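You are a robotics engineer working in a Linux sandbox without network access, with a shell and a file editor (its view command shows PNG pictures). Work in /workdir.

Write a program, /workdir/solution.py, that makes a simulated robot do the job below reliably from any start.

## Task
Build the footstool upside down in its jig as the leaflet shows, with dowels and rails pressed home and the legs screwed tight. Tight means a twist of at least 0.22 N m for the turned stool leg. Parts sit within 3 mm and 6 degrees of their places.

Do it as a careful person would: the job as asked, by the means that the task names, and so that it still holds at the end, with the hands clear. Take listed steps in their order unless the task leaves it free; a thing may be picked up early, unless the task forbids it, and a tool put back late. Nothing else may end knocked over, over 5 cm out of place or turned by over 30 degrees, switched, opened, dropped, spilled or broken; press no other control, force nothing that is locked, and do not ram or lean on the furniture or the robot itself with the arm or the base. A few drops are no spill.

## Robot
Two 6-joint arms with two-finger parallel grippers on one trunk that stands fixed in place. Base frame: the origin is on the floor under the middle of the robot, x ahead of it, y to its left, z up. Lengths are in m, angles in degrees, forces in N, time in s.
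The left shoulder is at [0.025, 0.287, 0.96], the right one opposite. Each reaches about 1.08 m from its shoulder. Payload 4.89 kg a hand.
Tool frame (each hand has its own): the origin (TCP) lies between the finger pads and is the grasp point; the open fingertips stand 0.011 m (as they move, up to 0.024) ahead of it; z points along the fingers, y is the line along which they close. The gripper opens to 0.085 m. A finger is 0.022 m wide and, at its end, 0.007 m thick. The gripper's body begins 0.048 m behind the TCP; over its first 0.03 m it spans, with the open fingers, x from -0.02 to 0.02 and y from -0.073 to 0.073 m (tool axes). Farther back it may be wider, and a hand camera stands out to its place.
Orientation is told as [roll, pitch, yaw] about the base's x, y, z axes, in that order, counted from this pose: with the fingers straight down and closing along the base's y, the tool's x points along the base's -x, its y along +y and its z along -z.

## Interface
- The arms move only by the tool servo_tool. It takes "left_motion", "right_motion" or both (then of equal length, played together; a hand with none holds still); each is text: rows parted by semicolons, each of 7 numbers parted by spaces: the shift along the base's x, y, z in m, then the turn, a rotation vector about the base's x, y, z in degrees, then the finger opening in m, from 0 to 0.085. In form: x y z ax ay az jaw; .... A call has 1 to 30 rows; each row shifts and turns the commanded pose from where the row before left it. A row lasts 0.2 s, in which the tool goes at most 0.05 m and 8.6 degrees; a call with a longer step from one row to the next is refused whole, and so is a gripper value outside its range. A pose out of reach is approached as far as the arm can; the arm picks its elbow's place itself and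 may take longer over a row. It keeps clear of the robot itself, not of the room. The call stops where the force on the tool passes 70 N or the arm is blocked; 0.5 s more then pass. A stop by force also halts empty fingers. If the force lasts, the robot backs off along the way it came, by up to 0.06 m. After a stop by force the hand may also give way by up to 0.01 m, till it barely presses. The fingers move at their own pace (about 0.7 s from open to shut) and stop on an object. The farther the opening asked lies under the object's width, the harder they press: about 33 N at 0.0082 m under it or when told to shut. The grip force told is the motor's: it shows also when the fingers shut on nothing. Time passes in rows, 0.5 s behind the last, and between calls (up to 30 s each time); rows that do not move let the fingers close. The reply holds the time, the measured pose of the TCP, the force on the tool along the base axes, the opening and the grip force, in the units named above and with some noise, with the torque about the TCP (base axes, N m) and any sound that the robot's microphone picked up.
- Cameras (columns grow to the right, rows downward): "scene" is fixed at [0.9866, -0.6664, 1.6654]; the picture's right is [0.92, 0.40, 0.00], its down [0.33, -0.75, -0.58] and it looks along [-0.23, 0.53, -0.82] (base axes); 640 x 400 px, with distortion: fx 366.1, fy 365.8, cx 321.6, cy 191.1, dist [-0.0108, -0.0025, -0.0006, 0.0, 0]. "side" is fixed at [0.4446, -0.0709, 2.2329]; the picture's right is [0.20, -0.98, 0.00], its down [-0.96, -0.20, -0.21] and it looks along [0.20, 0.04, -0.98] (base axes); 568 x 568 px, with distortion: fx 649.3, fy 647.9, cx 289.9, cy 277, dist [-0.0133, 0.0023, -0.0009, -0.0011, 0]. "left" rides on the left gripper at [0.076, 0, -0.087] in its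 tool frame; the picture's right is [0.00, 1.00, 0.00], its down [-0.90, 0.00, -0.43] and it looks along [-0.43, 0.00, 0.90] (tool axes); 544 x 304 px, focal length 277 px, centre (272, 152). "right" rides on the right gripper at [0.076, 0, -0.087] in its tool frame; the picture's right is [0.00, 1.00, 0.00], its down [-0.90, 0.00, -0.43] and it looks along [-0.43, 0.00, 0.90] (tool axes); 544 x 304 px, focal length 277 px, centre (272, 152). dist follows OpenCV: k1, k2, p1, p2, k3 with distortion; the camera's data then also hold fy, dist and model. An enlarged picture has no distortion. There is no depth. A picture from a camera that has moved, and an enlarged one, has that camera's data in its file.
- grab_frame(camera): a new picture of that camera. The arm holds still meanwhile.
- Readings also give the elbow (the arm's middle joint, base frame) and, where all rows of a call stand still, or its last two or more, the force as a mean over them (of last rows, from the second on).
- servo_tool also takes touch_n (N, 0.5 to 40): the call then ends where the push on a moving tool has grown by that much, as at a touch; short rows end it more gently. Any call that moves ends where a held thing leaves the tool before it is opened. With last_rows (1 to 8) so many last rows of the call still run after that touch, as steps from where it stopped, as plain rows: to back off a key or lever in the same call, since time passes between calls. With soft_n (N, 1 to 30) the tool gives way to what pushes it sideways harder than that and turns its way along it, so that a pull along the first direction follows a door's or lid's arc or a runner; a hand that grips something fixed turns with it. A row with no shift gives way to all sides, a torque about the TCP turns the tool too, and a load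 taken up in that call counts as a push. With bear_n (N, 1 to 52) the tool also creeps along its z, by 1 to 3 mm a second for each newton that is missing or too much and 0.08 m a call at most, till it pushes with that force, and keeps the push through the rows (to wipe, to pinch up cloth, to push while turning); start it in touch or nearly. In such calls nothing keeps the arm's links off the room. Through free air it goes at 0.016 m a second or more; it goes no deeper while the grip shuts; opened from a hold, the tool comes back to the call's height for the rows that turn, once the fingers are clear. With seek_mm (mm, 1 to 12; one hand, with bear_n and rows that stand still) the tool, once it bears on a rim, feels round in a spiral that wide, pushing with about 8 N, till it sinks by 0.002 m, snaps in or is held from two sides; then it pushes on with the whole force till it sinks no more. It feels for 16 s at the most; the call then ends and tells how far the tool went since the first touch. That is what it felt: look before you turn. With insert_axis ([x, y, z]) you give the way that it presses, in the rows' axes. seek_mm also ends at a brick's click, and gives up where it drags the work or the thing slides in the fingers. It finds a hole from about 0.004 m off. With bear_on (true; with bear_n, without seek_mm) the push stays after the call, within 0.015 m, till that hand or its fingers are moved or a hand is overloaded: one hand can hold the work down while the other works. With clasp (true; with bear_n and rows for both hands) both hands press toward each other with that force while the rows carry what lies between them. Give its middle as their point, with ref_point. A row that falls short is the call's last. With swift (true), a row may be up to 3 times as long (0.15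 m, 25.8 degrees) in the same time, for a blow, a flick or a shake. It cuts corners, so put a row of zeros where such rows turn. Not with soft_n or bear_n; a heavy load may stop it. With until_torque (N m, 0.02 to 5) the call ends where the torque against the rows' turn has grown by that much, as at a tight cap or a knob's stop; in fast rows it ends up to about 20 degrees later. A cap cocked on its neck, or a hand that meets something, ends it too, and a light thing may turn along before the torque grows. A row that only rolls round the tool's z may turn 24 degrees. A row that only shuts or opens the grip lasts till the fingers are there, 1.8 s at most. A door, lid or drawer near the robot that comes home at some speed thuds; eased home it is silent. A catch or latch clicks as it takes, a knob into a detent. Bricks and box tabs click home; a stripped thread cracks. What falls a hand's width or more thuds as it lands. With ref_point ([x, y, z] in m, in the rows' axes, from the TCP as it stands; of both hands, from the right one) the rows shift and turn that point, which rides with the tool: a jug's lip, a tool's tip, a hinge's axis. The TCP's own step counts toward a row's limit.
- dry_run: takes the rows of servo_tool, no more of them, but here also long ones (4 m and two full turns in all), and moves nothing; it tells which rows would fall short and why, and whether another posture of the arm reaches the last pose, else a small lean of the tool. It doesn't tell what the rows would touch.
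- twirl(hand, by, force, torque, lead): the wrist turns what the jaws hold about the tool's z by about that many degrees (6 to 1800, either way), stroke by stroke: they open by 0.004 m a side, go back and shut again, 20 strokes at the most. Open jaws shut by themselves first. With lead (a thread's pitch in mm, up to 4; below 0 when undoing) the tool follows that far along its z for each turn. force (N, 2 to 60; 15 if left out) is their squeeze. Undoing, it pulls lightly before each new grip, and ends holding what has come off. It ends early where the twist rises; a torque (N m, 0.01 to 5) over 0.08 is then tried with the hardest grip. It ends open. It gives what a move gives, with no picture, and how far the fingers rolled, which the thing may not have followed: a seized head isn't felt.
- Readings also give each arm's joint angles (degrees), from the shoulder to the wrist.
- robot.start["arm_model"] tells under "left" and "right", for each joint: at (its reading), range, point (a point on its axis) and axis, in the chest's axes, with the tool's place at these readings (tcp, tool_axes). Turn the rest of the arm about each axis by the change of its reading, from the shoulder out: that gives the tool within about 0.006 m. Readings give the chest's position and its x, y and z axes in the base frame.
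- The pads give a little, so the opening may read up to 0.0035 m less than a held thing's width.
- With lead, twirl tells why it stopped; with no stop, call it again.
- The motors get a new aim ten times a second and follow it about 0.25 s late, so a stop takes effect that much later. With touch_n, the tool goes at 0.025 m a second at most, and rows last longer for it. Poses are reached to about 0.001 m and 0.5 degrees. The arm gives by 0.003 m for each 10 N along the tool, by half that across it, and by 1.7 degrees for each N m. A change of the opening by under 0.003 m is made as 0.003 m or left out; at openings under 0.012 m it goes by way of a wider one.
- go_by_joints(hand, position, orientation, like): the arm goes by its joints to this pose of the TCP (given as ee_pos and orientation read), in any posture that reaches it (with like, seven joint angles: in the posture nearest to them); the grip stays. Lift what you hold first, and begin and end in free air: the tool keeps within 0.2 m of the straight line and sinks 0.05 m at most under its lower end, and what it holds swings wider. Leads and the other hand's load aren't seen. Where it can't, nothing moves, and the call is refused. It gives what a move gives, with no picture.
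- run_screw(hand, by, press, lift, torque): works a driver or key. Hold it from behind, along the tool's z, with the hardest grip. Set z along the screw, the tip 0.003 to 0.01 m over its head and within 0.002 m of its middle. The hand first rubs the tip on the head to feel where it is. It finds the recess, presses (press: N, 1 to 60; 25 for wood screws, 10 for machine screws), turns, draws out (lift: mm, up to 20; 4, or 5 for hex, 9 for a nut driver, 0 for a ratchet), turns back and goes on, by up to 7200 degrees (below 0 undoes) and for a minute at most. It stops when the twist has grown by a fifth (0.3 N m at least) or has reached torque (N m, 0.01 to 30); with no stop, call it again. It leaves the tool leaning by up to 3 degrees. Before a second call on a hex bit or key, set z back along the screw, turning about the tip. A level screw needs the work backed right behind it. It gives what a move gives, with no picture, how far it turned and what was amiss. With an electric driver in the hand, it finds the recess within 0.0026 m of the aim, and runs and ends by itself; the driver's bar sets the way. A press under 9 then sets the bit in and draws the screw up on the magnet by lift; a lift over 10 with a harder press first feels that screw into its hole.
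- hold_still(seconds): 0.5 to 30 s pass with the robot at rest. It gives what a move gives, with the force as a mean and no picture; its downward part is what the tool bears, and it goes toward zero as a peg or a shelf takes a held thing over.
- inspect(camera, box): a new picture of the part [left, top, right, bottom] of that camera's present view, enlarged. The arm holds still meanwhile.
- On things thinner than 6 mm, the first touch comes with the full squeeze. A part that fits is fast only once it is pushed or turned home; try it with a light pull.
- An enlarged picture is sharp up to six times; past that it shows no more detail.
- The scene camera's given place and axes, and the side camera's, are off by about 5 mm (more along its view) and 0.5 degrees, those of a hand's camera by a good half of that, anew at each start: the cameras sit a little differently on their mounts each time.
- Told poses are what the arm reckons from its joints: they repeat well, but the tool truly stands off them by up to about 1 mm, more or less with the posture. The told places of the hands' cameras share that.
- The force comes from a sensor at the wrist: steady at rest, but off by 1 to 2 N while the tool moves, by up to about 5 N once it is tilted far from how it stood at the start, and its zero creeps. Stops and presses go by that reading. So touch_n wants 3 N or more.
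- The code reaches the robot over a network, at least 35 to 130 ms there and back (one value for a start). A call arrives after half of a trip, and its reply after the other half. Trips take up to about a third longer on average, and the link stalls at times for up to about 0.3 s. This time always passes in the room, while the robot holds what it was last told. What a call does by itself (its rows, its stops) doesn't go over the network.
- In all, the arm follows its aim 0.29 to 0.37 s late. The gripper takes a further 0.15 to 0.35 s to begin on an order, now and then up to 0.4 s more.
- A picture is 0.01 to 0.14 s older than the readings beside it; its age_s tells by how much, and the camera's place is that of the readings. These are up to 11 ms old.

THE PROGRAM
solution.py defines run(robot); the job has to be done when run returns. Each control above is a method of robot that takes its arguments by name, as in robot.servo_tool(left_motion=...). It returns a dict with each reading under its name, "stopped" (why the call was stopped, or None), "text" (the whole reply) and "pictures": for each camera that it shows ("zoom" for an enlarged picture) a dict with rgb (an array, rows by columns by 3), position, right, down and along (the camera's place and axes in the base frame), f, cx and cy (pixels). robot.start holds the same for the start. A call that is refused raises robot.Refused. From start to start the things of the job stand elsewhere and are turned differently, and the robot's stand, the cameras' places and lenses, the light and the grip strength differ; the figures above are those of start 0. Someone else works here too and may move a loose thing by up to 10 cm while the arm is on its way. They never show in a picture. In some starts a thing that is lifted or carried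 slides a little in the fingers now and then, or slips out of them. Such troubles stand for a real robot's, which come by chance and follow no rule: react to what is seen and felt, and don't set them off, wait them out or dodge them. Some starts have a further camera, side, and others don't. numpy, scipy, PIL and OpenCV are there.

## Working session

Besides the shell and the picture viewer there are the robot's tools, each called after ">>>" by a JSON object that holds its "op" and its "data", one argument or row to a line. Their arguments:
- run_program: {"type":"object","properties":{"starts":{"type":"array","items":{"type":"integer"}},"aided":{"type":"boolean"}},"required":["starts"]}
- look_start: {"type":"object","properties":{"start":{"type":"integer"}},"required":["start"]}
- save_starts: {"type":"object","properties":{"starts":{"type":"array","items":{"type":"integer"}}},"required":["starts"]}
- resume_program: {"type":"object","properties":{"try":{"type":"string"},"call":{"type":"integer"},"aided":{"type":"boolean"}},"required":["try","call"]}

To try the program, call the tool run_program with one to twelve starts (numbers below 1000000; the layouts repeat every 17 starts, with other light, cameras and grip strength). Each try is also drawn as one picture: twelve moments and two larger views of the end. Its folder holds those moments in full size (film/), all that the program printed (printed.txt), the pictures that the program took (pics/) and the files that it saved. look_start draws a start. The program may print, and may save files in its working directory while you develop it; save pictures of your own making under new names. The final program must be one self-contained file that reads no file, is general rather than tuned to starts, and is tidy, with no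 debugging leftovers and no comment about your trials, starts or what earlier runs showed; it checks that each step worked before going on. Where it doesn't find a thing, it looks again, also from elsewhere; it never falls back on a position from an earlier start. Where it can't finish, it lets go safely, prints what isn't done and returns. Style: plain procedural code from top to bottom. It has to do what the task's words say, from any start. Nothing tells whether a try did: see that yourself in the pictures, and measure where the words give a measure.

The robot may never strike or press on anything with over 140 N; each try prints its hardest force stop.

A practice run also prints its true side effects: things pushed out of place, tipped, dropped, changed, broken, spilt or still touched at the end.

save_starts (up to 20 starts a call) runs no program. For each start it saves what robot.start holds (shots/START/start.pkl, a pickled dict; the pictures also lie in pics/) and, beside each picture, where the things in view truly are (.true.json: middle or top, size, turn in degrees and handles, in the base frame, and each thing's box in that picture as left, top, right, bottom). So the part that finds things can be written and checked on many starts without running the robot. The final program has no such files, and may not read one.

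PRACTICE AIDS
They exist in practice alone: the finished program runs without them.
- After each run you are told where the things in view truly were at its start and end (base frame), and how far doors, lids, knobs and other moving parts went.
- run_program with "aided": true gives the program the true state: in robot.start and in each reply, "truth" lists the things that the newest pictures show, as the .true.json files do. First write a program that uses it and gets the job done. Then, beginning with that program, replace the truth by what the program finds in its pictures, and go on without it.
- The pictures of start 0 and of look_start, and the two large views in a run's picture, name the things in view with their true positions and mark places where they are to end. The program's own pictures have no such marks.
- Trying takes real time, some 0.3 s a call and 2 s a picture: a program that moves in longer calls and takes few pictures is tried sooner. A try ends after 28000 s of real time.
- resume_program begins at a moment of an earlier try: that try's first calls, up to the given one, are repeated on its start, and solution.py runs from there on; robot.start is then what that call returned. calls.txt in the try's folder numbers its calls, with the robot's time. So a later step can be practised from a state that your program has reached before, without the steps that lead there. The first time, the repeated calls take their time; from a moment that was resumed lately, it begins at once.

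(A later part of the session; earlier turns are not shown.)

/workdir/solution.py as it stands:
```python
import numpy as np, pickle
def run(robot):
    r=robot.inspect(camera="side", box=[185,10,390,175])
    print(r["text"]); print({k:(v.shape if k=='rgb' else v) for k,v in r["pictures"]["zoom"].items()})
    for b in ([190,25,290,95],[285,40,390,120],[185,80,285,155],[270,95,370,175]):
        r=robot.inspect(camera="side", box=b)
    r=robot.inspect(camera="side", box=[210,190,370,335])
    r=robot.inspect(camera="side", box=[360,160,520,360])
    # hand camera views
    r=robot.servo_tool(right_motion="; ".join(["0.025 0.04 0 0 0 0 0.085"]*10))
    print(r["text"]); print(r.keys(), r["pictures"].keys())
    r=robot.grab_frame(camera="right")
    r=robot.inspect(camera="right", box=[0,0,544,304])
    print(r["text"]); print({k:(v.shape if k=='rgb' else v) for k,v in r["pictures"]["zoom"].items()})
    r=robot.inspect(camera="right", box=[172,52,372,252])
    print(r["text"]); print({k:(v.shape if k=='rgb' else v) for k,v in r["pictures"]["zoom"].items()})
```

View /workdir/v/a.png

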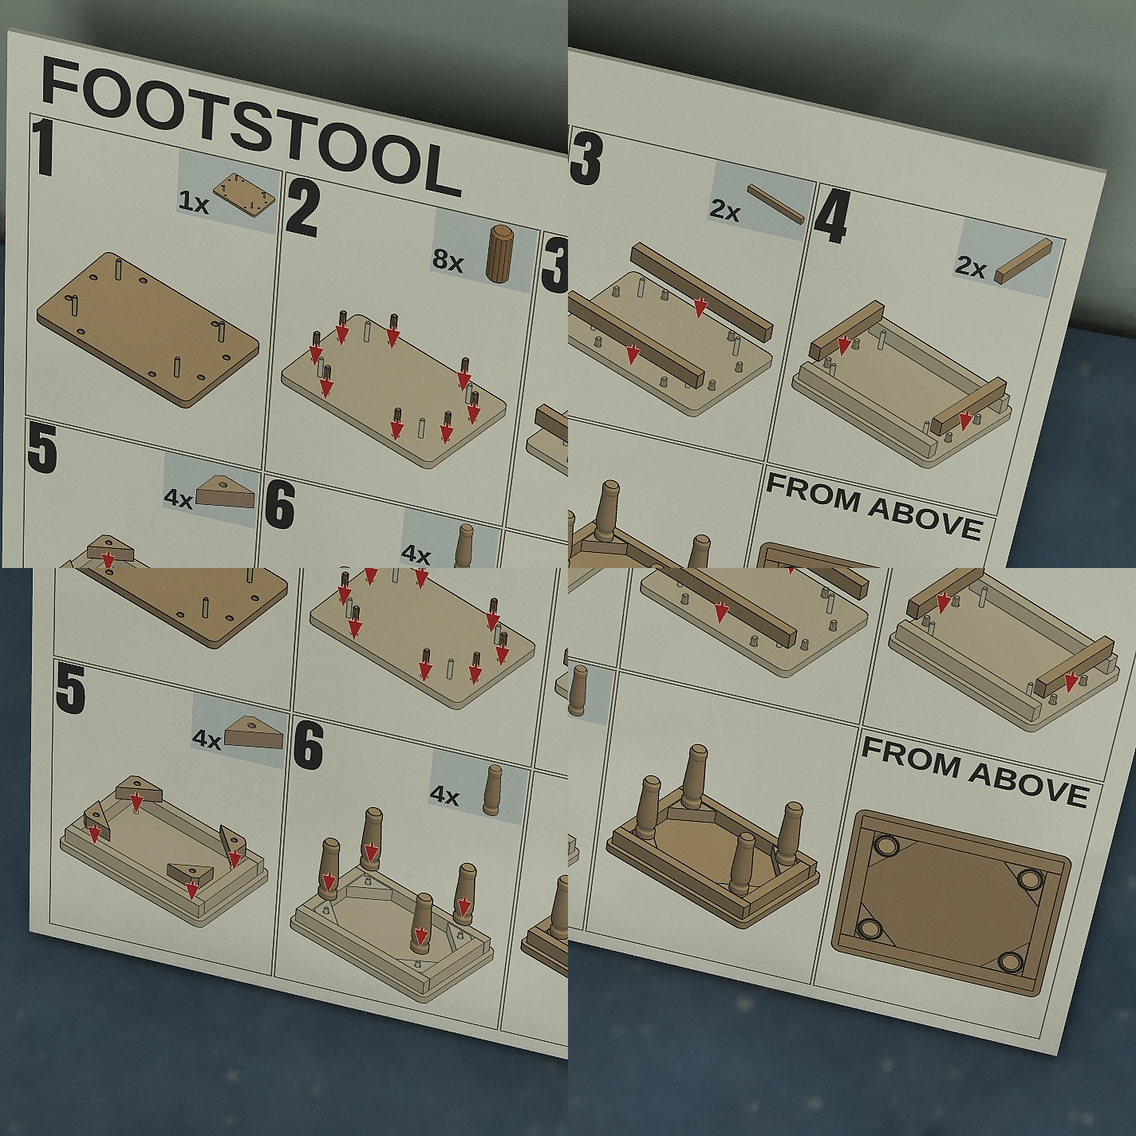

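View /workdir/v/b.png

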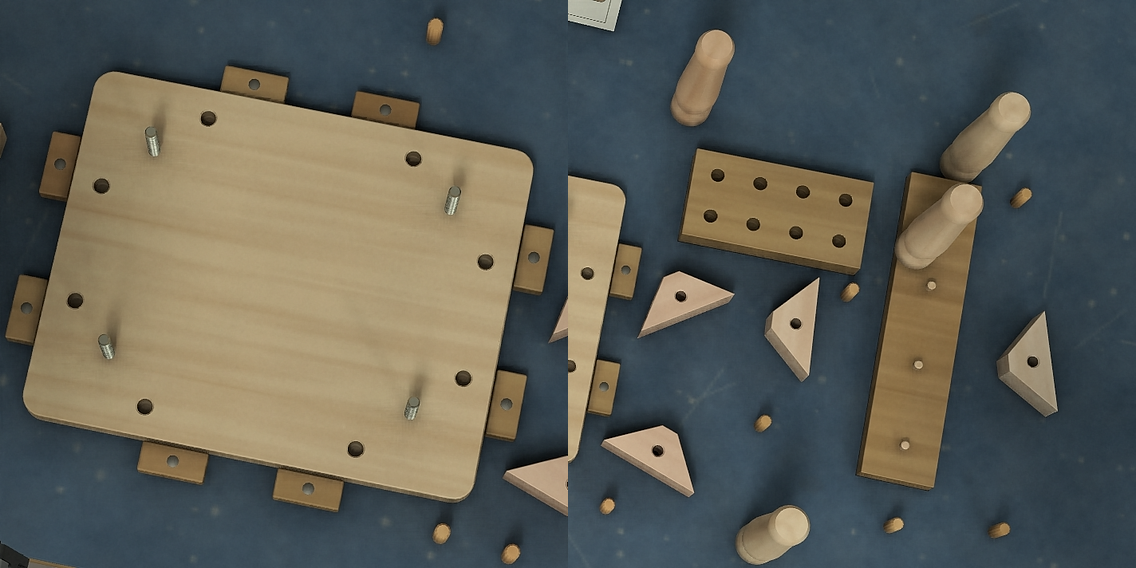

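View /workdir/runs/002_start0/film.png

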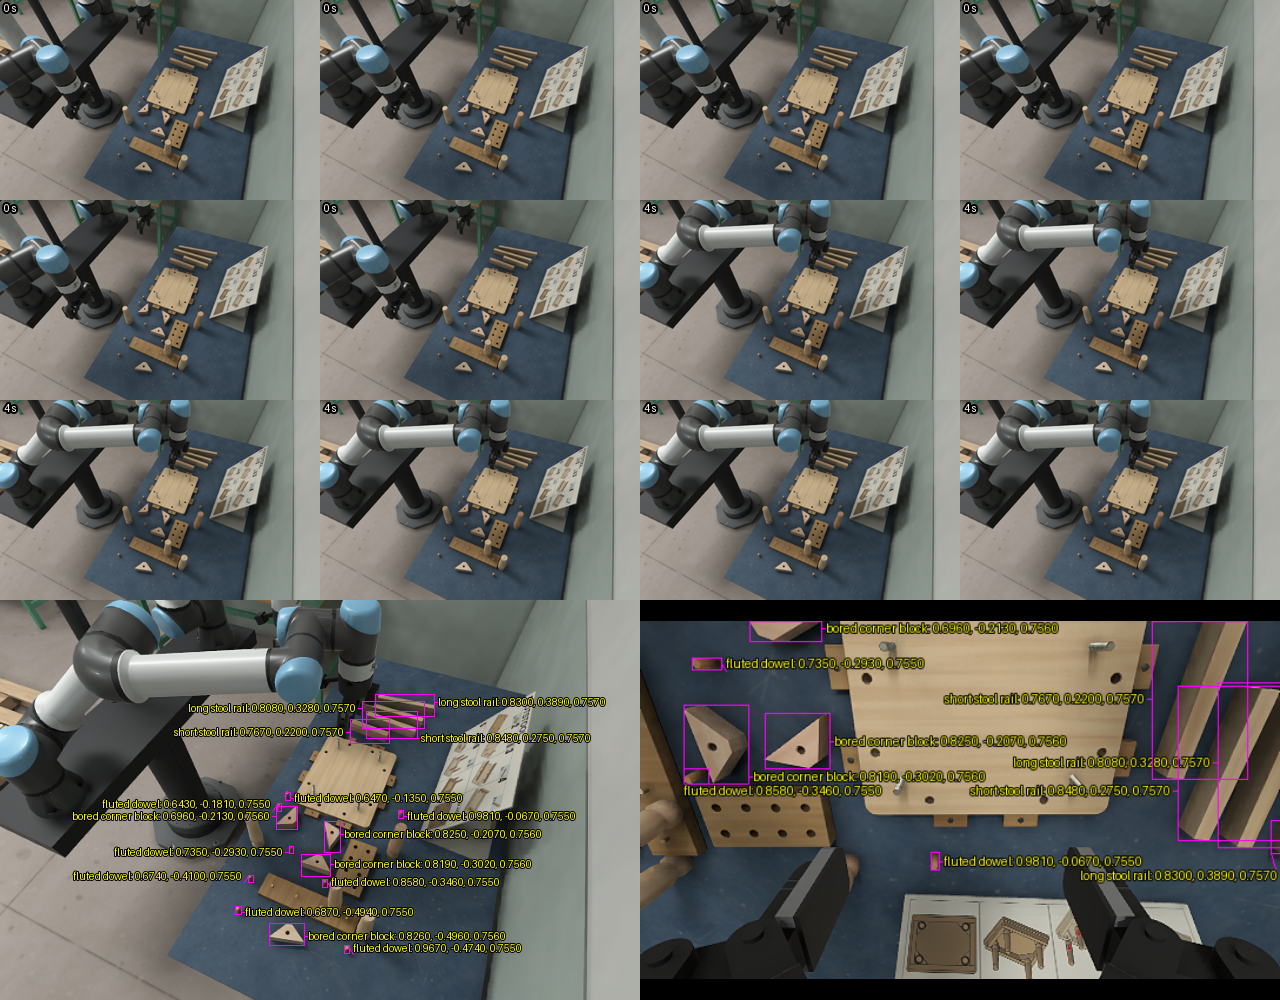

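View /workdir/runs/002_start0/pics/009_right.png

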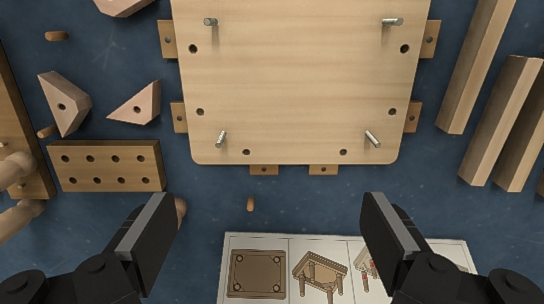

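```bash
mkdir -p /workdir/src /workdir/dev; cd /workdir
cat > dev/base.py <<'EOF'
import numpy as np, pickle
from scipy.spatial.transform import Rotation as Rot
DOWN=np.diag([-1.,1,-1])
def rv(v): return Rot.from_rotvec(np.radians(v)).as_matrix()
def ori(roll,pitch,yaw): return Rot.from_euler('xyz',[roll,pitch,yaw],degrees=True).as_matrix()@DOWN
class B:
    def __init__(s,robot):
        s.robot=robot; s.r=robot.start; s.jaw={'left':0.085,'right':0.085}; s.log=[]
    def pose(s,h): return np.array(s.r[h+'_ee_pos']), ori(*s.r[h+'_orientation'])
    def rows(s,h,rows,**kw):
        t='; '.join(' '.join('%.5f'%v for v in r) for r in rows)
        s.r=s.robot.servo_tool(**{h+'_motion':t},**kw)
        if s.r['stopped']: print('STOP',s.r['stopped'])
        return s.r
    def go(s,h,p=None,R=None,jaw=None,step=0.04,ang=8,hold=0,**kw):
        p0,R0=s.pose(h)
        p=p0 if p is None else np.array(p,float); R=R0 if R is None else R
        if jaw is not None: s.jaw[h]=jaw
        w=Rot.from_matrix(R@R0.T).as_rotvec(degrees=True); d=p-p0
        n=int(max(1,np.ceil(np.linalg.norm(d)/step),np.ceil(np.linalg.norm(w)/ang)))
        rows=[[*(d/n),*(w/n),s.jaw[h]]]*n+[[0]*6+[s.jaw[h]]]*hold
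        for i in range(0,len(rows),30):
            s.rows(h,rows[i:i+30],**kw)
            if s.r['stopped']: break
        return s.r
    def show(s,h,tag=''):
        r=s.r; print(tag,r['t'],r[h+'_ee_pos'],r[h+'_orientation'],'F',r[h+'_force'],'T',r[h+'_wrist_torque'],'w',r[h+'_grip_width'],r[h+'_grasp_force'], '|'.join(l for l in r['text'].split('\n') if not l.startswith(('left','right','chest','t:'))))
    def pic(s,cam,box=None,tag=''):
        r=s.robot.grab_frame(camera=cam) if box is None else s.robot.inspect(camera=cam,box=[float(b) for b in box])
        p=r['pictures'][cam if box is None else 'zoom']; p['cam']=cam; p['tag']=tag
        p['reading']={k:v for k,v in s.r.items() if k not in('pictures','text')}
        s.log.append(p); return p
    def save(s): pickle.dump(s.log,open('log.pkl','wb'))
def project(p,X):
    d=np.asarray(X,float)-p['position']; z=d@p['along']
    return np.stack([p['cx']+p['f']*(d@p['right'])/z,p['cy']+p.get('fy',p['f'])*(d@p['down'])/z],-1)
def ray(p,uv):
    uv=np.asarray(uv,float)
    return p['along']+((uv[...,:1]-p['cx'])/p['f'])*p['right']+((uv[...,1:]-p['cy'])/p.get('fy',p['f']))*p['down']
def onplane(p,uv,z):
    d=ray(p,uv); return p['position']+d*(z-p['position'][2])/d[...,2:]
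EOF
cat dev/base.py > solution.py; cat >> solution.py <<'EOF'
def run(robot):
    b=B(robot)
    b.go('left',[0.45,0.5,1.05])
    h='right'
    C=np.array([0.79,-0.025,0.765])
    cam=np.array([0.076,0,-0.087]); al=np.array([-0.43,0,0.9])
    for (roll,pitch,yaw,dist) in [(0,0,0,0.36),(0,15,0,0.33),(0,-15,0,0.36),(20,0,0,0.33),(0,0,50,0.33),(0,0,100,0.33),(0,-10,150,0.30),(0,0,75,0.3),(0,0,-40,0.33),(0,0,-90,0.30),(0,0,0,0.28)]:
        R=ori(roll,pitch,yaw)
        look=R@(al+np.array([0.2,0,0.09]))
        p=C-look/np.linalg.norm(look)*dist-R@cam
        p[2]=max(p[2],0.96)
        b.go(h,p,R,hold=1); b.show(h,str(p.round(4)))
        print(b.r['right_joint angles'])
        b.pic(h)
        b.pic(h,[0,0,272,152]); b.pic(h,[272,0,544,152]);b.pic(h,[136,90,408,242])
    b.go(h,[0.6,-0.35,1.02],ori(0,0,0))
    b.pic(h)
    b.go(h,[0.6,-0.35,0.95],ori(0,-35,0))
    b.pic(h); b.pic(h,[136,0,408,152]); b.pic(h,[136,90,408,242]); b.pic(h,[250,50,522,202])
    b.go('left',[0.6,-0.0,1.1],ori(0,0,0))
    b.pic('scene',[100,100,400,300])
    b.save()
EOF
```

```text
(no output)
```

>>> {"op": "run_program", "data": {
  "starts": [0]
}}

```text
start 0: the program ran to its end; ended at 46 s after 65 calls; force stops 0; side effects: none; picture: runs/003_start0/film.png
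truly, at the start (base frame, m): bored corner block middle [0.696, -0.213, 0.756], turned -109.0 degrees; bored corner block middle [0.826, -0.496, 0.756], turned 15.0 degrees; bored corner block middle [0.825, -0.207, 0.756], turned -57.0 degrees; bored corner block middle [0.819, -0.302, 0.756], turned 3.0 degrees; fluted dowel middle [0.674, -0.41, 0.755], turned 54.0 degrees; fluted dowel middle [0.647, -0.135, 0.755], turned -28.0 degrees; fluted dowel middle [0.981, -0.067, 0.755], turned 131.0 degrees; fluted dowel middle [0.643, -0.181, 0.755], turned -101.0 degrees; fluted dowel middle [0.858, -0.346, 0.755], turned 30.0 degrees; fluted dowel middle [0.967, -0.474, 0.755], turned -118.0 degrees; fluted dowel middle [0.735, -0.293, 0.755], turned -112.0 degrees; fluted dowel middle [0.687, -0.494, 0.755], turned -7.0 degrees; long stool rail middle [0.83, 0.389, 0.757], turned -174.0 degrees; long stool rail middle [0.808, 0.328, 0.757], turned -1.0 degrees; short stool rail middle [0.767, 0.22, 0.757], turned -95.0 degrees; short stool rail middle [0.848, 0.275, 0.757], turned -95.0 degrees
truly, at the end (base frame, m): bored corner block middle [0.696, -0.213, 0.756], turned -109.0 degrees; bored corner block middle [0.826, -0.496, 0.756], turned 15.0 degrees; bored corner block middle [0.825, -0.207, 0.756], turned -57.0 degrees; bored corner block middle [0.819, -0.302, 0.756], turned 3.0 degrees; fluted dowel middle [0.674, -0.41, 0.755], turned 54.0 degrees; fluted dowel middle [0.647, -0.135, 0.755], turned -28.0 degrees; fluted dowel middle [0.981, -0.067, 0.755], turned 131.0 degrees; fluted dowel middle [0.643, -0.181, 0.755], turned -101.0 degrees; fluted dowel middle [0.858, -0.346, 0.755], turned 30.0 degrees; fluted dowel middle [0.967, -0.474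, 0.755], turned -118.0 degrees; fluted dowel middle [0.735, -0.293, 0.755], turned -112.0 degrees; fluted dowel middle [0.687, -0.494, 0.755], turned -7.0 degrees; long stool rail middle [0.83, 0.389, 0.757], turned -174.0 degrees; long stool rail middle [0.808, 0.328, 0.757], turned -1.0 degrees; short stool rail middle [0.767, 0.22, 0.757], turned -95.0 degrees; short stool rail middle [0.848, 0.275, 0.757], turned -95.0 degrees
[ 0.7845 -0.025   1.0287] 6.0 [0.7844, -0.025, 1.0285] [0.0, 0.1, -0.2] F [0.1, 0.3, -0.4] T [-0.02, -0.01, -0.02] w 0.085 0.1 
[19.2, 49.7, 0.0, 35.1, 84.7, 90.0, 19.5]
[ 0.852  -0.025   0.9911] 7.7 [0.8103, -0.0251, 1.0139] [0.0, 5.5, 0.2] F [0.0, 0.2, -0.2] T [-0.03, 0.01, 0.0] w 0.085 0.0 
[18.2, 67.4, 0.0, 1.6, 63.8, 88.3, 17.9]
[ 0.7165 -0.025   1.0183] 10.0 [0.7162, -0.0259, 1.0184] [0.0, -14.9, 0.1] F [-1.0, 0.2, 0.2] T [0.01, -0.1, -0.02] w 0.085 0.2 
[22.7, 31.6, 0.0, 72.2, 117.6, 95.7, 22.0]
[ 0.7913 -0.1052  0.9853] 12.3 [0.7914, -0.1052, 0.9846] [20.2, 0.3, -0.2] F [0.7, 0.6, 0.0] T [-0.04, 0.07, 0.05] w 0.085 0.2 
[7.5, 39.8, 0.0, 61.8, 104.2, 70.0, 8.2]
[ 0.7908 -0.024   0.9994] 15.1 [0.7906, -0.0232, 0.9995] [-0.1, 0.1, 50.2] F [-0.5, 0.4, -0.5] T [-0.06, -0.08, -0.03] w 0.085 0.0 
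[19.3, 50.7, 0.0, 37.5, 88.2, 90.1, -30.9]
[ 0.7898 -0.0237  0.9994] 18.0 [0.7899, -0.0241, 0.9995] [0.2, -0.2, 100.0] F [0.3, 0.5, -0.1] T [-0.07, 0.03, -0.01] w 0.085 0.1 
[19.1, 50.5, 0.0, 37.8, 88.2, 89.7, -80.9]
[ 0.8139 -0.0388  0.9685] 20.8 [0.8133, -0.0392, 0.9686] [-0.3, -9.9, 150.0] F [0.4, 0.2, 0.1] T [-0.03, 0.07, 0.02] w 0.085 0.0 
[15.6, 59.9, 0.0, 23.4, 76.6, 82.7, -134.8]
[ 0.7921 -0.0172  0.9702] 24.3 [0.7926, -0.0169, 0.971] [0.1, -0.1, 74.9] F [0.1, 1.1, -0.5] T [-0.15, 0.01, -0.02] w 0.085 0.1 
[19.6, 51.7, 0.0, 39.9, 91.6, 89.9, -55.3]
[ 0.791  -0.0258  0.9994] 28.7 [0.7914, -0.0258, 0.9995] [0.2, 0.0, -40.1] F [0.1, 0.1, -0.5] T [-0.01, 0.01, 0.01] w 0.085 0.1 
[19.0, 50.4, 0.0, 38.2, 88.7, 89.9, 59.1]
[ 0.79   -0.0331  0.9702] 31.6 [0.7894, -0.0325, 0.9696] [-0.1, 0.0, -90.0] F [0.1, 0.3, 0.1] T [-0.02, 0.01, -0.01] w 0.085 0.1 
[18.6, 49.7, 0.0, 43.8, 93.4, 90.0, 108.7]
[ 0.8026 -0.025   0.96  ] 35.4 [0.803, -0.0258, 0.96] [0.0, 0.1, 0.0] F [-0.2, 0.0, -0.2] T [0.01, -0.03, 0.03] w 0.085 0.2 
[18.8, 52.9, 0.0, 39.3, 92.1, 89.9, 18.7]
```

```bash
cd /workdir; ls runs/003_start0; python3 -c "
import pickle,cv2,numpy as np
L=pickle.load(open('runs/003_start0/log.pkl','rb'))
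ims=[p['rgb'][:,:,::-1] for p in L]
sel=[0,1,3,16,28,40,44,45,46,47,48,43]
cv2.imwrite('v/a.png',np.vstack([np.hstack([ims[j] for j in sel[i:i+3]]) for i in range(0,12,3)]))
cv2.imwrite('v/b.png',ims[49])
"
```

```text
calls.txt
film
film.png
log.pkl
pics
printed.txt
solution.py
```

View /workdir/v/a.png

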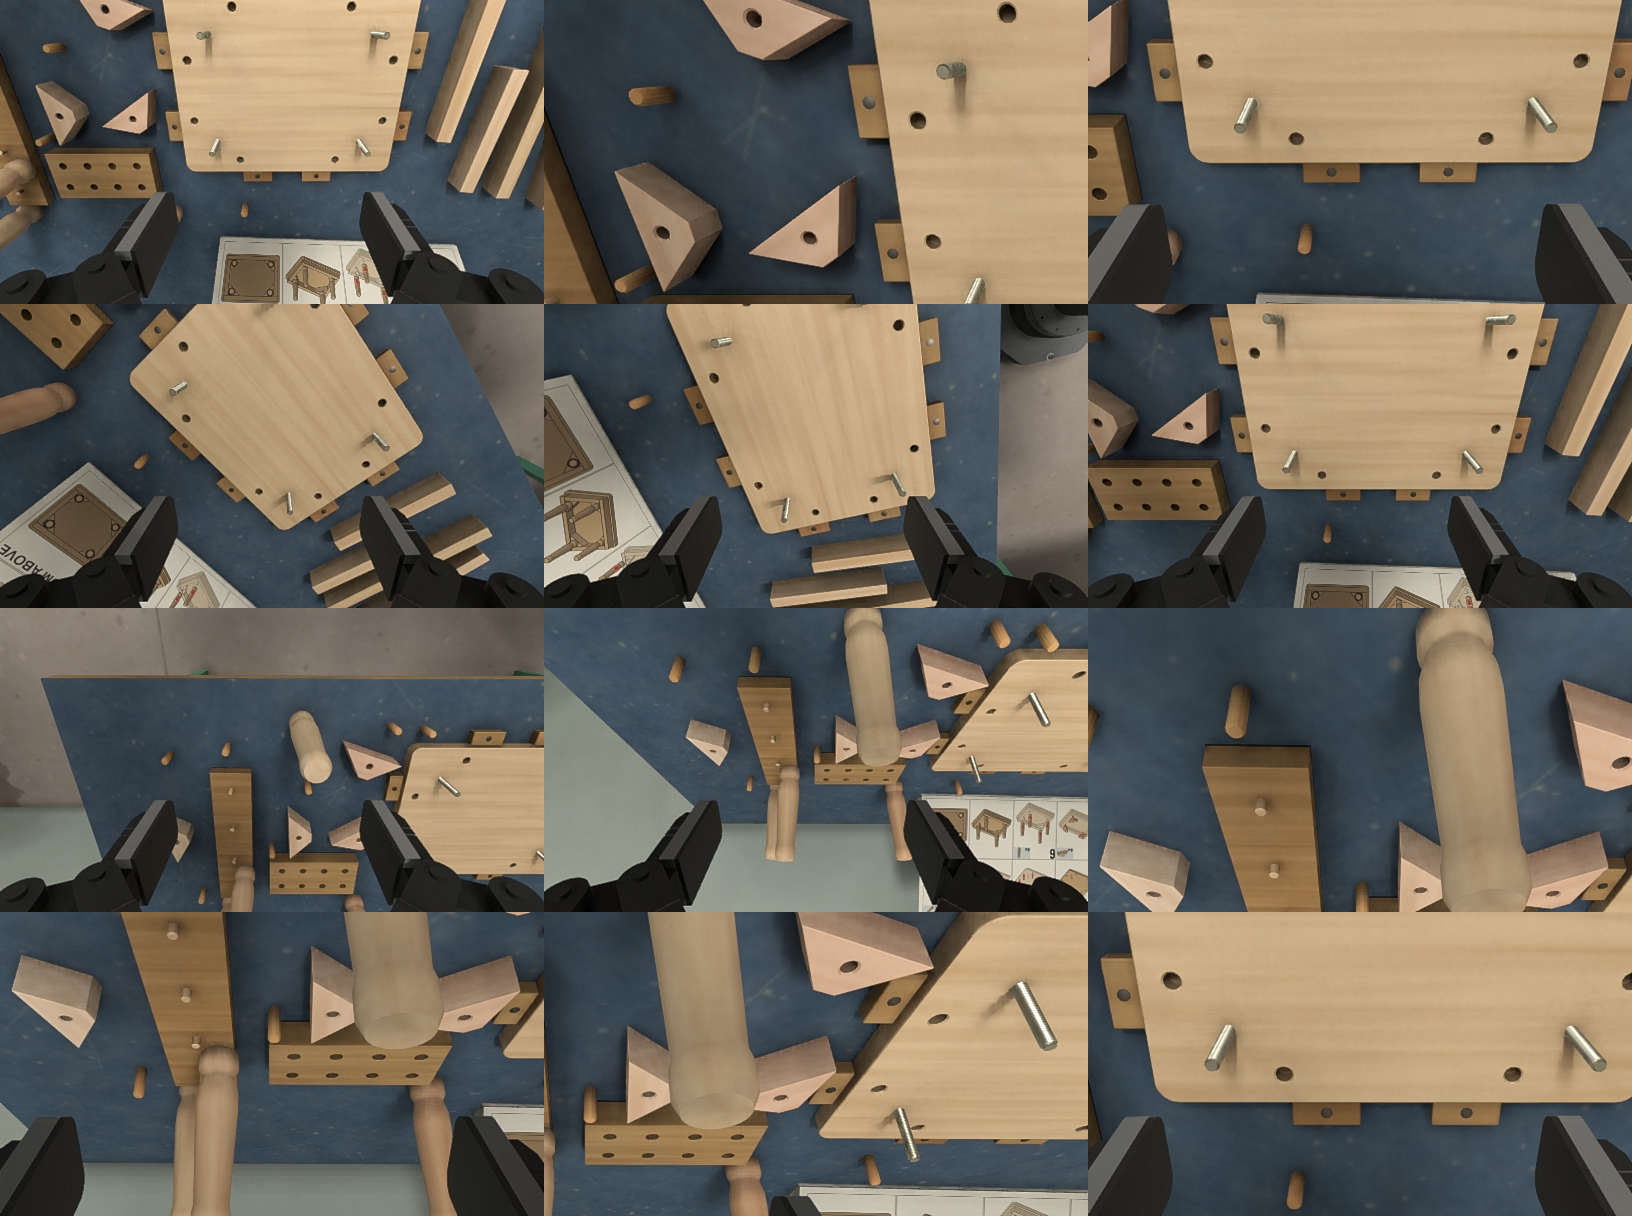

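```bash
cd /workdir; cat > dev/m1.py <<'EOF'
import sys; sys.path.insert(0,'dev')
from base import *
import cv2
from scipy.optimize import least_squares
L=pickle.load(open('runs/003_start0/log.pkl','rb'))[:44]
Z=0.76
obs=[]
for i,p in enumerate(L):
    g=p['rgb'][:,:,0].astype(np.float32)
    k=int(0.02*p['f']/0.25)|1
    bg=cv2.morphologyEx(cv2.GaussianBlur(g,(0,0),0.7),cv2.MORPH_CLOSE,cv2.getStructuringElement(cv2.MORPH_ELLIPSE,(k,k)))
    m=((g<0.68*bg)&(bg>130)).astype(np.uint8)
    cs,_=cv2.findContours(m,cv2.RETR_EXTERNAL,cv2.CHAIN_APPROX_NONE)
    for c in cs:
        if len(c)<12: continue
        X=onplane(p,c[:,0].astype(float),Z); c0=X.mean(0); r=np.linalg.norm(X-c0,axis=1)
        if not(0.0038<r.mean()<0.007 and r.std()<0.0006): continue
        if not(0.68<c0[0]<0.92 and -0.18<c0[1]<0.13): continue
        # subpixel radial
        for it in range(2):
            a=np.linspace(0,2*np.pi,48,endpoint=False); rr=np.linspace(0.002,0.009,57)
            P=c0+np.stack([np.cos(a)[:,None]*rr,np.sin(a)[:,None]*rr,0*a[:,None]*rr],-1)
            uv=project(p,P).astype(np.float32); s=cv2.remap(g,uv[...,0],uv[...,1],cv2.INTER_LINEAR)
            d=cv2.GaussianBlur(np.gradient(s,axis=1),(7,1),1.5); j=d.argmax(1)
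            E=P[np.arange(48),j]
            f=least_squares(lambda x:np.linalg.norm(E[:,:2]-x[:2],axis=1)-x[2],[*c0[:2],0.005],loss='soft_l1',f_scale=0.0002)
            c0=np.array([*f.x[:2],Z])
        obs.append((i,project(p,c0),c0,f.x[2]))
C=[];ids=[]
for o in obs:
    for k,c in enumerate(C):
        if np.linalg.norm(c-o[2])<0.02: ids.append(k);break
    else: C.append(o[2]); ids.append(len(C)-1)
ids=np.array(ids); print(np.bincount(ids), np.array(C).round(4), np.mean([o[3] for o in obs]))
def corr(p,x):
    A=np.stack([p['right'],p['down'],p['along']],1)
    q=dict(p); q['position']=p['position']+A@x[:3]; B_=A@Rot.from_rotvec(x[3:6]).as_matrix()
    q['right'],q['down'],q['along']=B_.T; q['f']=p['f']*(1+x[6]); return q
def res(x):
    H=x[7:].reshape(-1,3); r=[]
    for o,k in zip(obs,ids):
        q=corr(L[o[0]],x[:7]); r.append((project(q,H[k])-o[1])/q['f']*0.3*1000)
    return np.concatenate(r+[[x[6]*1e5]])
f=least_squares(res,np.r_[np.zeros(7),np.array(C).ravel()],loss='soft_l1',f_scale=0.3)
print('cam',f.x[:3]*1000,np.degrees(f.x[3:6]),f.x[6]); H=f.x[7:].reshape(-1,3); print(H.round(4)); r=res(f.x)[:-1].reshape(-1,2); print('rms mm',r.std())
for i in range(44): 
    m=np.array([o[0]==i for o in obs]); 
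    if m.any(): print(i,m.sum(),r[m].mean(0).round(2),r[m].std(0).round(2),end=' ; ')
    if i%4==3: print()
pickle.dump(f.x,open('dev/cal3.pkl','wb'))
c=H.mean(0); print(c); u,s,vt=np.linalg.svd(H[:,:2]-c[:2]); print(vt); print(((H[:,:2]-c[:2])@vt.T*1000).round(2))
p=L[0]; r=p['reading']; R=ori(*r['right_orientation']); print(R.T@(p['position']-r['right_ee_pos']), R.T@p['along'])
EOF
python3 dev/m1.py
```

```text
[23 23 25 21 18 17 18 16] [[ 0.8892  0.0629  0.76  ]
 [ 0.8891 -0.0728  0.76  ]
 [ 0.8308  0.1214  0.76  ]
 [ 0.8301 -0.1314  0.76  ]
 [ 0.753   0.1215  0.76  ]
 [ 0.7526 -0.1307  0.76  ]
 [ 0.6945 -0.0721  0.76  ]
 [ 0.6948  0.0634  0.76  ]] 0.0049169668476128515
cam [ 2.07738705  2.21620228 -7.5905683 ] [0.34738772 0.04761038 0.03175196] 2.414975378260154e-09
[[ 0.8916  0.0688  0.7557]
 [ 0.8911 -0.0716  0.7561]
 [ 0.8315  0.129   0.7558]
 [ 0.8307 -0.1316  0.7559]
 [ 0.7513  0.1295  0.7552]
 [ 0.7506 -0.1314  0.7557]
 [ 0.6906 -0.0711  0.7556]
 [ 0.691   0.0694  0.7553]]
rms mm 0.18820677983474035
0 8 [0.3  0.12] [0.12 0.08] ; 1 3 [-0.01 -0.27] [0.02 0.13] ; 2 3 [ 0.07 -0.22] [0.07 0.09] ; 3 4 [ 0.08 -0.09] [0.03 0.01] ; 
4 8 [0.04 0.26] [0.1  0.06] ; 5 3 [-0.15 -0.19] [0.  0.1] ; 6 3 [-0.15 -0.25] [0.05 0.06] ; 7 4 [-0.12 -0.09] [0.05 0.03] ; 
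8 8 [0.11 0.27] [0.16 0.08] ; 9 4 [-0.26 -0.05] [0.11 0.07] ; 10 4 [-0.28 -0.07] [0.04 0.12] ; 11 4 [-0.22 -0.08] [0.07 0.06] ; 
12 6 [0.03 0.06] [0.1  0.09] ; 13 2 [-0.16 -0.36] [0.1  0.11] ; 14 2 [-0.23 -0.16] [0.09 0.05] ; 15 4 [-0.11 -0.19] [0.05 0.02] ; 
16 6 [0.18 0.19] [0.2  0.07] ; 17 2 [-0.   -0.12] [0.02 0.03] ; 18 1 [-0.18  0.01] [0. 0.] ; 19 5 [ 0.11 -0.12] [0.06 0.02] ; 
20 6 [0.23 0.05] [0.17 0.15] ; 21 2 [ 0.01 -0.11] [0.03 0.02] ; 22 1 [ 0.16 -0.17] [0. 0.] ; 23 4 [ 0.05 -0.07] [0.02 0.03] ; 
24 6 [0.1  0.13] [0.1  0.08] ; 25 2 [-0.23 -0.12] [0.02 0.07] ; 26 2 [0.01 0.04] [0.01 0.08] ; 27 4 [-0.07 -0.03] [0.1  0.09] ; 
28 6 [-0.02  0.18] [0.15 0.04] ; 29 1 [-0.26  0.12] [0. 0.] ; 30 2 [-0.16 -0.17] [0.08 0.03] ; 31 4 [-0.1  -0.01] [0.04 0.03] ; 
32 6 [0.16 0.17] [0.1  0.12] ; 33 2 [-0.3  -0.13] [0.1  0.03] ; 34 2 [-0.07 -0.1 ] [0.02 0.04] ; 35 4 [-0.16 -0.06] [0.09 0.06] ; 
36 4 [ 0.5  -0.01] [0.23 0.13] ; 37 1 [-0.   -0.22] [0. 0.] ; 38 1 [-0.19 -0.12] [0. 0.] ; 39 4 [-0.05 -0.16] [0.11 0.07] ; 
40 6 [0.15 0.18] [0.08 0.07] ; 41 2 [-0.15 -0.11] [0.08 0.03] ; 42 2 [-0.2  -0.03] [0.02 0.07] ; 43 3 [-0.11 -0.02] [0.06 0.03] ; 
[ 0.79103627 -0.0011321   0.75567983]
[[ 0.00279828  0.99999608]
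 [ 0.99999608 -0.00279828]]
[[  70.18  100.34]
 [ -70.17  100.21]
 [ 130.24   40.09]
 [-130.38   40.07]
 [ 130.51  -40.09]
 [-130.37  -40.08]
 [ -70.23 -100.27]
 [  70.22 -100.28]]
[ 0.0763469  -0.00116598 -0.08616688] [-4.32877808e-01 -2.94471078e-04  9.01545859e-01]
```

```bash
cd /workdir; sed -i "s/return np.stack(\[p\['cx'\]+/return np.stack([p['cx']-0.5+/; s/,p\['cy'\]+p.get('fy'/,p['cy']-0.5+p.get('fy'/; s/uv=np.asarray(uv,float)$/uv=np.asarray(uv,float)+0.5/" dev/base.py; tail -8 dev/base.py; python3 dev/m1.py | grep -v ' ; '; sed -i 's/x\[6\]\*1e5/x[6]*1/' dev/m1.py;  python3 dev/m1.py | grep -v ' ; ' | sed -n 9,20p; sed -i 's/x\[6\]\*1\]/x[6]*1e5]/' dev/m1.py; python3 dev/m1.py >/dev/null; python3 -c "
import pickle,sys,numpy as np
sys.path.insert(0,'dev')
from base import *
for s in range(6):
    d=pickle.load(open(f'shots/{s}/start.pkl','rb'))
    for h in ('left','right'):
        p=d['pictures'][h]; R=ori(*d[h+'_orientation']); print(s,h,(R.T@(p['position']-d[h+'_ee_pos'])).round(4),(R.T@p['along']).round(4),(R.T@p['right']).round(4),p['f'])
"
```

```text
def project(p,X):
    d=np.asarray(X,float)-p['position']; z=d@p['along']
    return np.stack([p['cx']-0.5+p['f']*(d@p['right'])/z,p['cy']-0.5+p.get('fy',p['f'])*(d@p['down'])/z],-1)
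def ray(p,uv):
    uv=np.asarray(uv,float)+0.5
    return p['along']+((uv[...,:1]-p['cx'])/p['f'])*p['right']+((uv[...,1:]-p['cy'])/p.get('fy',p['f']))*p['down']
def onplane(p,uv,z):
    d=ray(p,uv); return p['position']+d*(z-p['position'][2])/d[...,2:]
[23 23 25 21 18 17 18 16] [[ 0.89    0.0638  0.76  ]
 [ 0.8899 -0.0721  0.76  ]
 [ 0.8315  0.1222  0.76  ]
 [ 0.8308 -0.1308  0.76  ]
 [ 0.7536  0.1222  0.76  ]
 [ 0.7532 -0.1302  0.76  ]
 [ 0.695  -0.0716  0.76  ]
 [ 0.6954  0.064   0.76  ]] 0.004922485470184324
cam [ 1.94407487  2.17413004 -7.51050058] [ 0.41294767 -0.00817309  0.06437567] 1.714616883660385e-09
[[ 0.8916  0.0687  0.7557]
 [ 0.8911 -0.0716  0.756 ]
 [ 0.8316  0.1289  0.7558]
 [ 0.8307 -0.1317  0.7558]
 [ 0.7514  0.1294  0.7554]
 [ 0.7505 -0.1314  0.7557]
 [ 0.6905 -0.071   0.7555]
 [ 0.691   0.0695  0.7551]]
rms mm 0.13157165574191718
[ 0.79105307 -0.00113967  0.75564274]
[[ 0.00335835  0.99999436]
 [ 0.99999436 -0.00335835]]
[[  70.19  100.36]
 [ -70.17  100.25]
 [ 130.22   40.09]
 [-130.41   40.07]
 [ 130.43  -40.07]
 [-130.37  -40.1 ]
 [ -70.2  -100.33]
 [  70.3  -100.26]]
[ 0.0763469  -0.00116598 -0.08616688] [-4.32877808e-01 -2.94471078e-04  9.01545859e-01]
cam [ 1.95456643  2.08367736 -7.62468908] [ 0.41487407 -0.01034844  0.06467546] 0.0018442203505000215
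[[ 0.8915  0.0686  0.7557]
 [ 0.8909 -0.0716  0.756 ]
 [ 0.8315  0.1287  0.7558]
 [ 0.8306 -0.1315  0.7558]
 [ 0.7515  0.1292  0.7554]
 [ 0.7506 -0.1312  0.7557]
 [ 0.6906 -0.0709  0.7555]
 [ 0.6912  0.0694  0.7551]]
rms mm 0.13100928647854776
[ 0.79105125 -0.00117664  0.75562684]
[[ 0.00329396  0.99999457]
0 left [ 0.0765 -0.0011 -0.0875] [-0.4322 -0.0012  0.9019] [-1.0e-04  1.0e+00  1.3e-03] 277.2
0 right [ 0.0762 -0.0008 -0.0861] [-4.318e-01 -3.000e-04  9.020e-01] [-0.e+00  1.e+00  3.e-04] 277.2
1 left [ 0.0759  0.0002 -0.0854] [-4.306e-01 -2.000e-04  9.026e-01] [-3.e-04  1.e+00  1.e-04] 277.2
1 right [ 0.0771 -0.0001 -0.0862] [-4.307e-01 -8.000e-04  9.025e-01] [-7.e-04  1.e+00  6.e-04] 277.2
2 left [ 0.0766  0.001  -0.0872] [-0.43   -0.0012  0.9029] [-8.e-04  1.e+00  9.e-04] 277.2
2 right [ 0.0766  0.0006 -0.0863] [-0.429  -0.0016  0.9032] [-8.0e-04  1.0e+00  1.4e-03] 277.2
3 left [ 0.0768  0.0009 -0.0875] [-0.4304  0.      0.9028] [-3.e-04  1.e+00 -2.e-04] 277.2
3 right [ 0.0765  0.0006 -0.0865] [-4.301e-01 -3.000e-04  9.028e-01] [-2.e-04  1.e+00  3.e-04] 277.2
4 left [ 0.0766  0.0006 -0.0874] [-0.4302  0.0011  0.9028] [ 1.e-03  1.e+00 -7.e-04] 277.2
4 right [ 0.0766  0.0005 -0.0861] [-4.306e-01  9.000e-04  9.025e-01] [ 4.e-04  1.e+00 -8.e-04] 277.2
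5 left [ 0.0758 -0.0004 -0.0869] [-4.299e-01 -5.000e-04  9.030e-01] [7.e-04 1.e+00 8.e-04] 277.2
5 right [ 0.0758 -0.0003 -0.0862] [-4.312e-01  5.000e-04  9.023e-01] [ 3.e-04  1.e+00 -3.e-04] 277.2
```

```bash
cd /workdir; python3 -c "
import pickle,sys,numpy as np
sys.path.insert(0,'dev')
from base import *
L=pickle.load(open('runs/003_start0/log.pkl','rb'))[:49]
for i,p in enumerate(L):
    if i%4>1: continue
    d=p['reading']; h='right'; R=ori(*d[h+'_orientation']); print(i,(R.T@(p['position']-d[h+'_ee_pos'])).round(4),(p['position']-d[h+'_ee_pos']-R@[0.076,0,-0.087]).round(4),(R.T@p['along']).round(4),(R.T@p['right']).round(4),p['position'])
"
```

```text
0 [ 0.0763 -0.0012 -0.0862] [-0.0004 -0.0012 -0.0008] [-4.329e-01 -3.000e-04  9.015e-01] [2.e-04 1.e+00 5.e-04] [ 0.7082 -0.0259  1.1148]
1 [ 0.0762 -0.0012 -0.0861] [-0.0003 -0.0012 -0.0009] [-4.328e-01 -2.000e-04  9.015e-01] [2.e-04 1.e+00 3.e-04] [ 0.7083 -0.0259  1.1147]
4 [ 0.0764 -0.0008 -0.0857] [-0.0005 -0.0008 -0.0013] [-4.314e-01 -8.000e-04  9.022e-01] [1.e-04 1.e+00 9.e-04] [ 0.7425 -0.0261  1.1065]
5 [ 0.0764 -0.0008 -0.0857] [-0.0005 -0.0008 -0.0013] [-4.310e-01 -8.000e-04  9.023e-01] [2.e-04 1.e+00 1.e-03] [ 0.7425 -0.0261  1.1065]
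8 [ 0.0764 -0.0006 -0.0857] [-0.0001 -0.0006 -0.0013] [-0.4306 -0.0015  0.9025] [2.0e-04 1.0e+00 1.8e-03] [ 0.6203 -0.0267  1.0816]
9 [ 0.0765 -0.0005 -0.0859] [-0.0002 -0.0005 -0.0012] [-0.4306 -0.0014  0.9026] [4.0e-04 1.0e+00 1.8e-03] [ 0.6202 -0.0266  1.0817]
12 [ 0.0765 -0.0003 -0.0864] [-0.0005 -0.0001 -0.0006] [-0.4327 -0.001   0.9016] [0.0016 1.     0.0018] [ 0.7152 -0.1351  1.066 ]
13 [ 0.0763 -0.0006 -0.0864] [-0.0003 -0.0003 -0.0007] [-0.4328 -0.0013  0.9016] [0.0014 1.     0.0021] [ 0.7154 -0.1353  1.0659]
16 [ 0.077  -0.0008 -0.086 ] [-0.     -0.0013 -0.001 ] [-0.4308 -0.0018  0.9025] [-8.0e-04  1.0e+00  1.7e-03] [ 0.7419 -0.0827  1.0856]
17 [ 0.0771 -0.0007 -0.086 ] [-0.0001 -0.0013 -0.001 ] [-0.431  -0.0021  0.9024] [-0.0013  1.      0.0016] [ 0.7418 -0.0827  1.0856]
20 [ 0.0771  0.     -0.086 ] [ 0.0002 -0.0011 -0.001 ] [-0.4302 -0.0024  0.9027] [0.     1.     0.0026] [ 0.8036 -0.1003  1.0852]
21 [ 0.0771  0.     -0.086 ] [ 0.0002 -0.0011 -0.001 ] [-0.4302 -0.0025  0.9027] [-2.0000e-04  1.0001e+00  2.7000e-03] [ 0.8036 -0.1003  1.0852]
24 [ 0.077   0.0002 -0.0859] [ 0.0006 -0.0006 -0.0012] [-0.4291 -0.001   0.9032] [-1.1e-03  1.0e+00  5.0e-04] [ 0.8915 -0.0851  1.04  ]
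25 [ 0.077   0.0003 -0.0859] [ 0.0005 -0.0006 -0.0012] [-0.4291 -0.001   0.9032] [-1.3e-03  1.0e+00  4.0e-04] [ 0.8914 -0.0851  1.04  ]
28 [ 0.0773 -0.0003 -0.0857] [-0.     -0.0013 -0.0013] [-0.4308 -0.0014  0.9025] [1.0e-04 1.0e+00 1.7e-03] [ 0.7729 -0.0918  1.0566]
29 [ 0.0773 -0.0003 -0.0857] [-0.     -0.0013 -0.0013] [-0.4308 -0.0011  0.9025] [3.0e-04 1.0e+00 1.5e-03] [ 0.7729 -0.0918  1.0566]
32 [ 0.0758 -0.0005 -0.0854] [-0.0002 -0.0005 -0.0016] [-4.329e-01  4.000e-04  9.014e-01] [ 0.0011  1.     -0.    ] [0.7329 0.0224 1.0849]
33 [ 0.0758 -0.0007 -0.0854] [-0.0003 -0.0006 -0.0016] [-4.328e-01  6.000e-04  9.014e-01] [ 1.3e-03  1.0e+00 -1.0e-04] [0.7328 0.0223 1.0849]
36 [ 0.0754 -0.0002 -0.086 ] [-0.0002 -0.0006 -0.001 ] [-0.4318  0.0025  0.902 ] [ 5.0e-04  1.0e+00 -2.4e-03] [0.7894 0.0429 1.0556]
37 [ 0.0754 -0.0002 -0.086 ] [-0.0002 -0.0006 -0.001 ] [-0.4319  0.0026  0.902 ] [ 8.0e-04  1.0e+00 -2.4e-03] [0.7894 0.0429 1.0556]
40 [ 0.0763 -0.0012 -0.0861] [-0.0003 -0.0012 -0.0009] [-0.4324  0.      0.9017] [3.e-04 1.e+00 1.e-04] [ 0.7269 -0.027   1.0462]
41 [ 0.0763 -0.0012 -0.0861] [-0.0003 -0.0012 -0.0009] [-4.324e-01 -1.000e-04  9.017e-01] [-0.e+00  1.e+00  1.e-04] [ 0.7269 -0.027   1.0462]
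44 [ 0.0763 -0.0006 -0.0859] [-0.0004 -0.0006 -0.0011] [-4.325e-01 -1.000e-04  9.016e-01] [-4.e-04  1.e+00 -1.e-04] [ 0.5246 -0.3498  1.1058]
45 [ 0.0765 -0.001  -0.0863] [-0.     -0.001  -0.0009] [-0.4325 -0.0013  0.9016] [2.0e-04 1.0e+00 1.7e-03] [ 0.4865 -0.3513  0.9767]
48 [ 0.0765 -0.001  -0.0863] [-0.     -0.001  -0.0009] [-0.4323 -0.0014  0.9017] [3.0e-04 1.0e+00 1.7e-03] [ 0.4865 -0.3513  0.9767]
```

```bash
cd /workdir; cat > dev/m2.py <<'EOF'
import sys; sys.path.insert(0,'dev')
from base import *
import cv2
L=pickle.load(open('runs/003_start0/log.pkl','rb'))[:49]
x=pickle.load(open('dev/cal3.pkl','rb'))
def corr(p,x):
    A=np.stack([p['right'],p['down'],p['along']],1)
    q=dict(p); q['position']=p['position']+A@x[:3]; B_=A@Rot.from_rotvec(x[3:6]).as_matrix()
    q['right'],q['down'],q['along']=B_.T; return q
L=[corr(p,x) for p in L]
def tri(obs):
    A=np.zeros((3,3));b=np.zeros(3)
    for i,uv in obs:
        d=ray(L[i],np.array(uv,float)); d/=np.linalg.norm(d); M=np.eye(3)-np.outer(d,d); A+=M; b+=M@L[i]['position']
    X=np.linalg.solve(A,b); return X.round(4),[ (project(L[i],X)-uv).round(1).tolist() for i,uv in obs]
def plane(i,o,ex,ey,w,h,res=0.0004):
    u,v=np.meshgrid(np.arange(0,w,res),np.arange(0,h,res))
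    P=np.array(o)+u[...,None]*np.array(ex)+v[...,None]*np.array(ey)
    uv=project(L[i],P).astype(np.float32)
    im=cv2.remap(L[i]['rgb'][:,:,::-1],uv[...,0],uv[...,1],cv2.INTER_CUBIC).copy()
    for a in np.arange(0,w,0.01):
        for b in np.arange(0,h,0.01): cv2.circle(im,(int(round(a/res)),int(round(b/res))),1,(0,0,255) if round(a*100)%5==0 and round(b*100)%5==0 else (0,255,0),-1 if round(a*100)%5==0 and round(b*100)%5==0 else 0)
    return im
if __name__=='__main__':
    print('stud top',tri([(1,(405,71)),(47,(505,134))] ))
    print('stud top',tri([(3,(153,128)),(43,(124,154)),(48,(370,244))] ))
    print('leg top',tri([(44,(317,159)),(48,(170,202)),(47,(399,119))] ))
    print('peg top',tri([(44,(232,185)),(46,(175,203)),(47,(174,24))] ))
    print('dholder corner',tri([(44,(270,285)),(47,(270,172)),(0,(60,197))] ))
    print('lholder corner',tri([(44,(210,165)),(46,(116,158))] ))
    print('leaflet',onplane(L[0],(222,238),0.74),onplane(L[0],(456,246),0.74))
EOF
python3 dev/m2.py; python3 - <<'EOF'
import sys; sys.path.insert(0,'/workdir/dev')
import os; os.chdir('/workdir')
from m2 import *
a=plane(0,[0.65,-0.2,0.756],[0,1,0],[1,0,0],0.4,0.3)
b=plane(44,[0.65,-0.5,0.756],[0,1,0],[1,0,0],0.35,0.3)
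cv2.imwrite('v/a.png',np.hstack([b,a]))
EOF
```

```text
stud top (array([ 0.7524, -0.1522,  0.8025]), [[-91.2, 63.5], [103.1, -45.7]])
stud top (array([ 0.8618, -0.1015,  0.7993]), [[-0.2, 0.2], [0.8, -0.8], [-0.3, 0.3]])
leg top (array([ 0.6341, -0.3084,  0.8934]), [[-1.0, 0.2], [1.9, -1.6], [0.9, 1.4]])
peg top (array([ 0.7418, -0.4075,  0.7636]), [[-0.8, -0.1], [0.5, 0.5], [1.5, -0.4]])
dholder corner (array([ 0.9504, -0.3509,  0.7655]), [[0.1, -0.0], [-0.2, 0.1], [0.1, -0.1]])
lholder corner (array([ 0.7135, -0.438 ,  0.7541]), [[0.1, 0.0], [-0.1, -0.1]])
leaflet [ 1.05663701 -0.11387759  0.74      ] [1.07721297 0.30912591 0.74      ]
```

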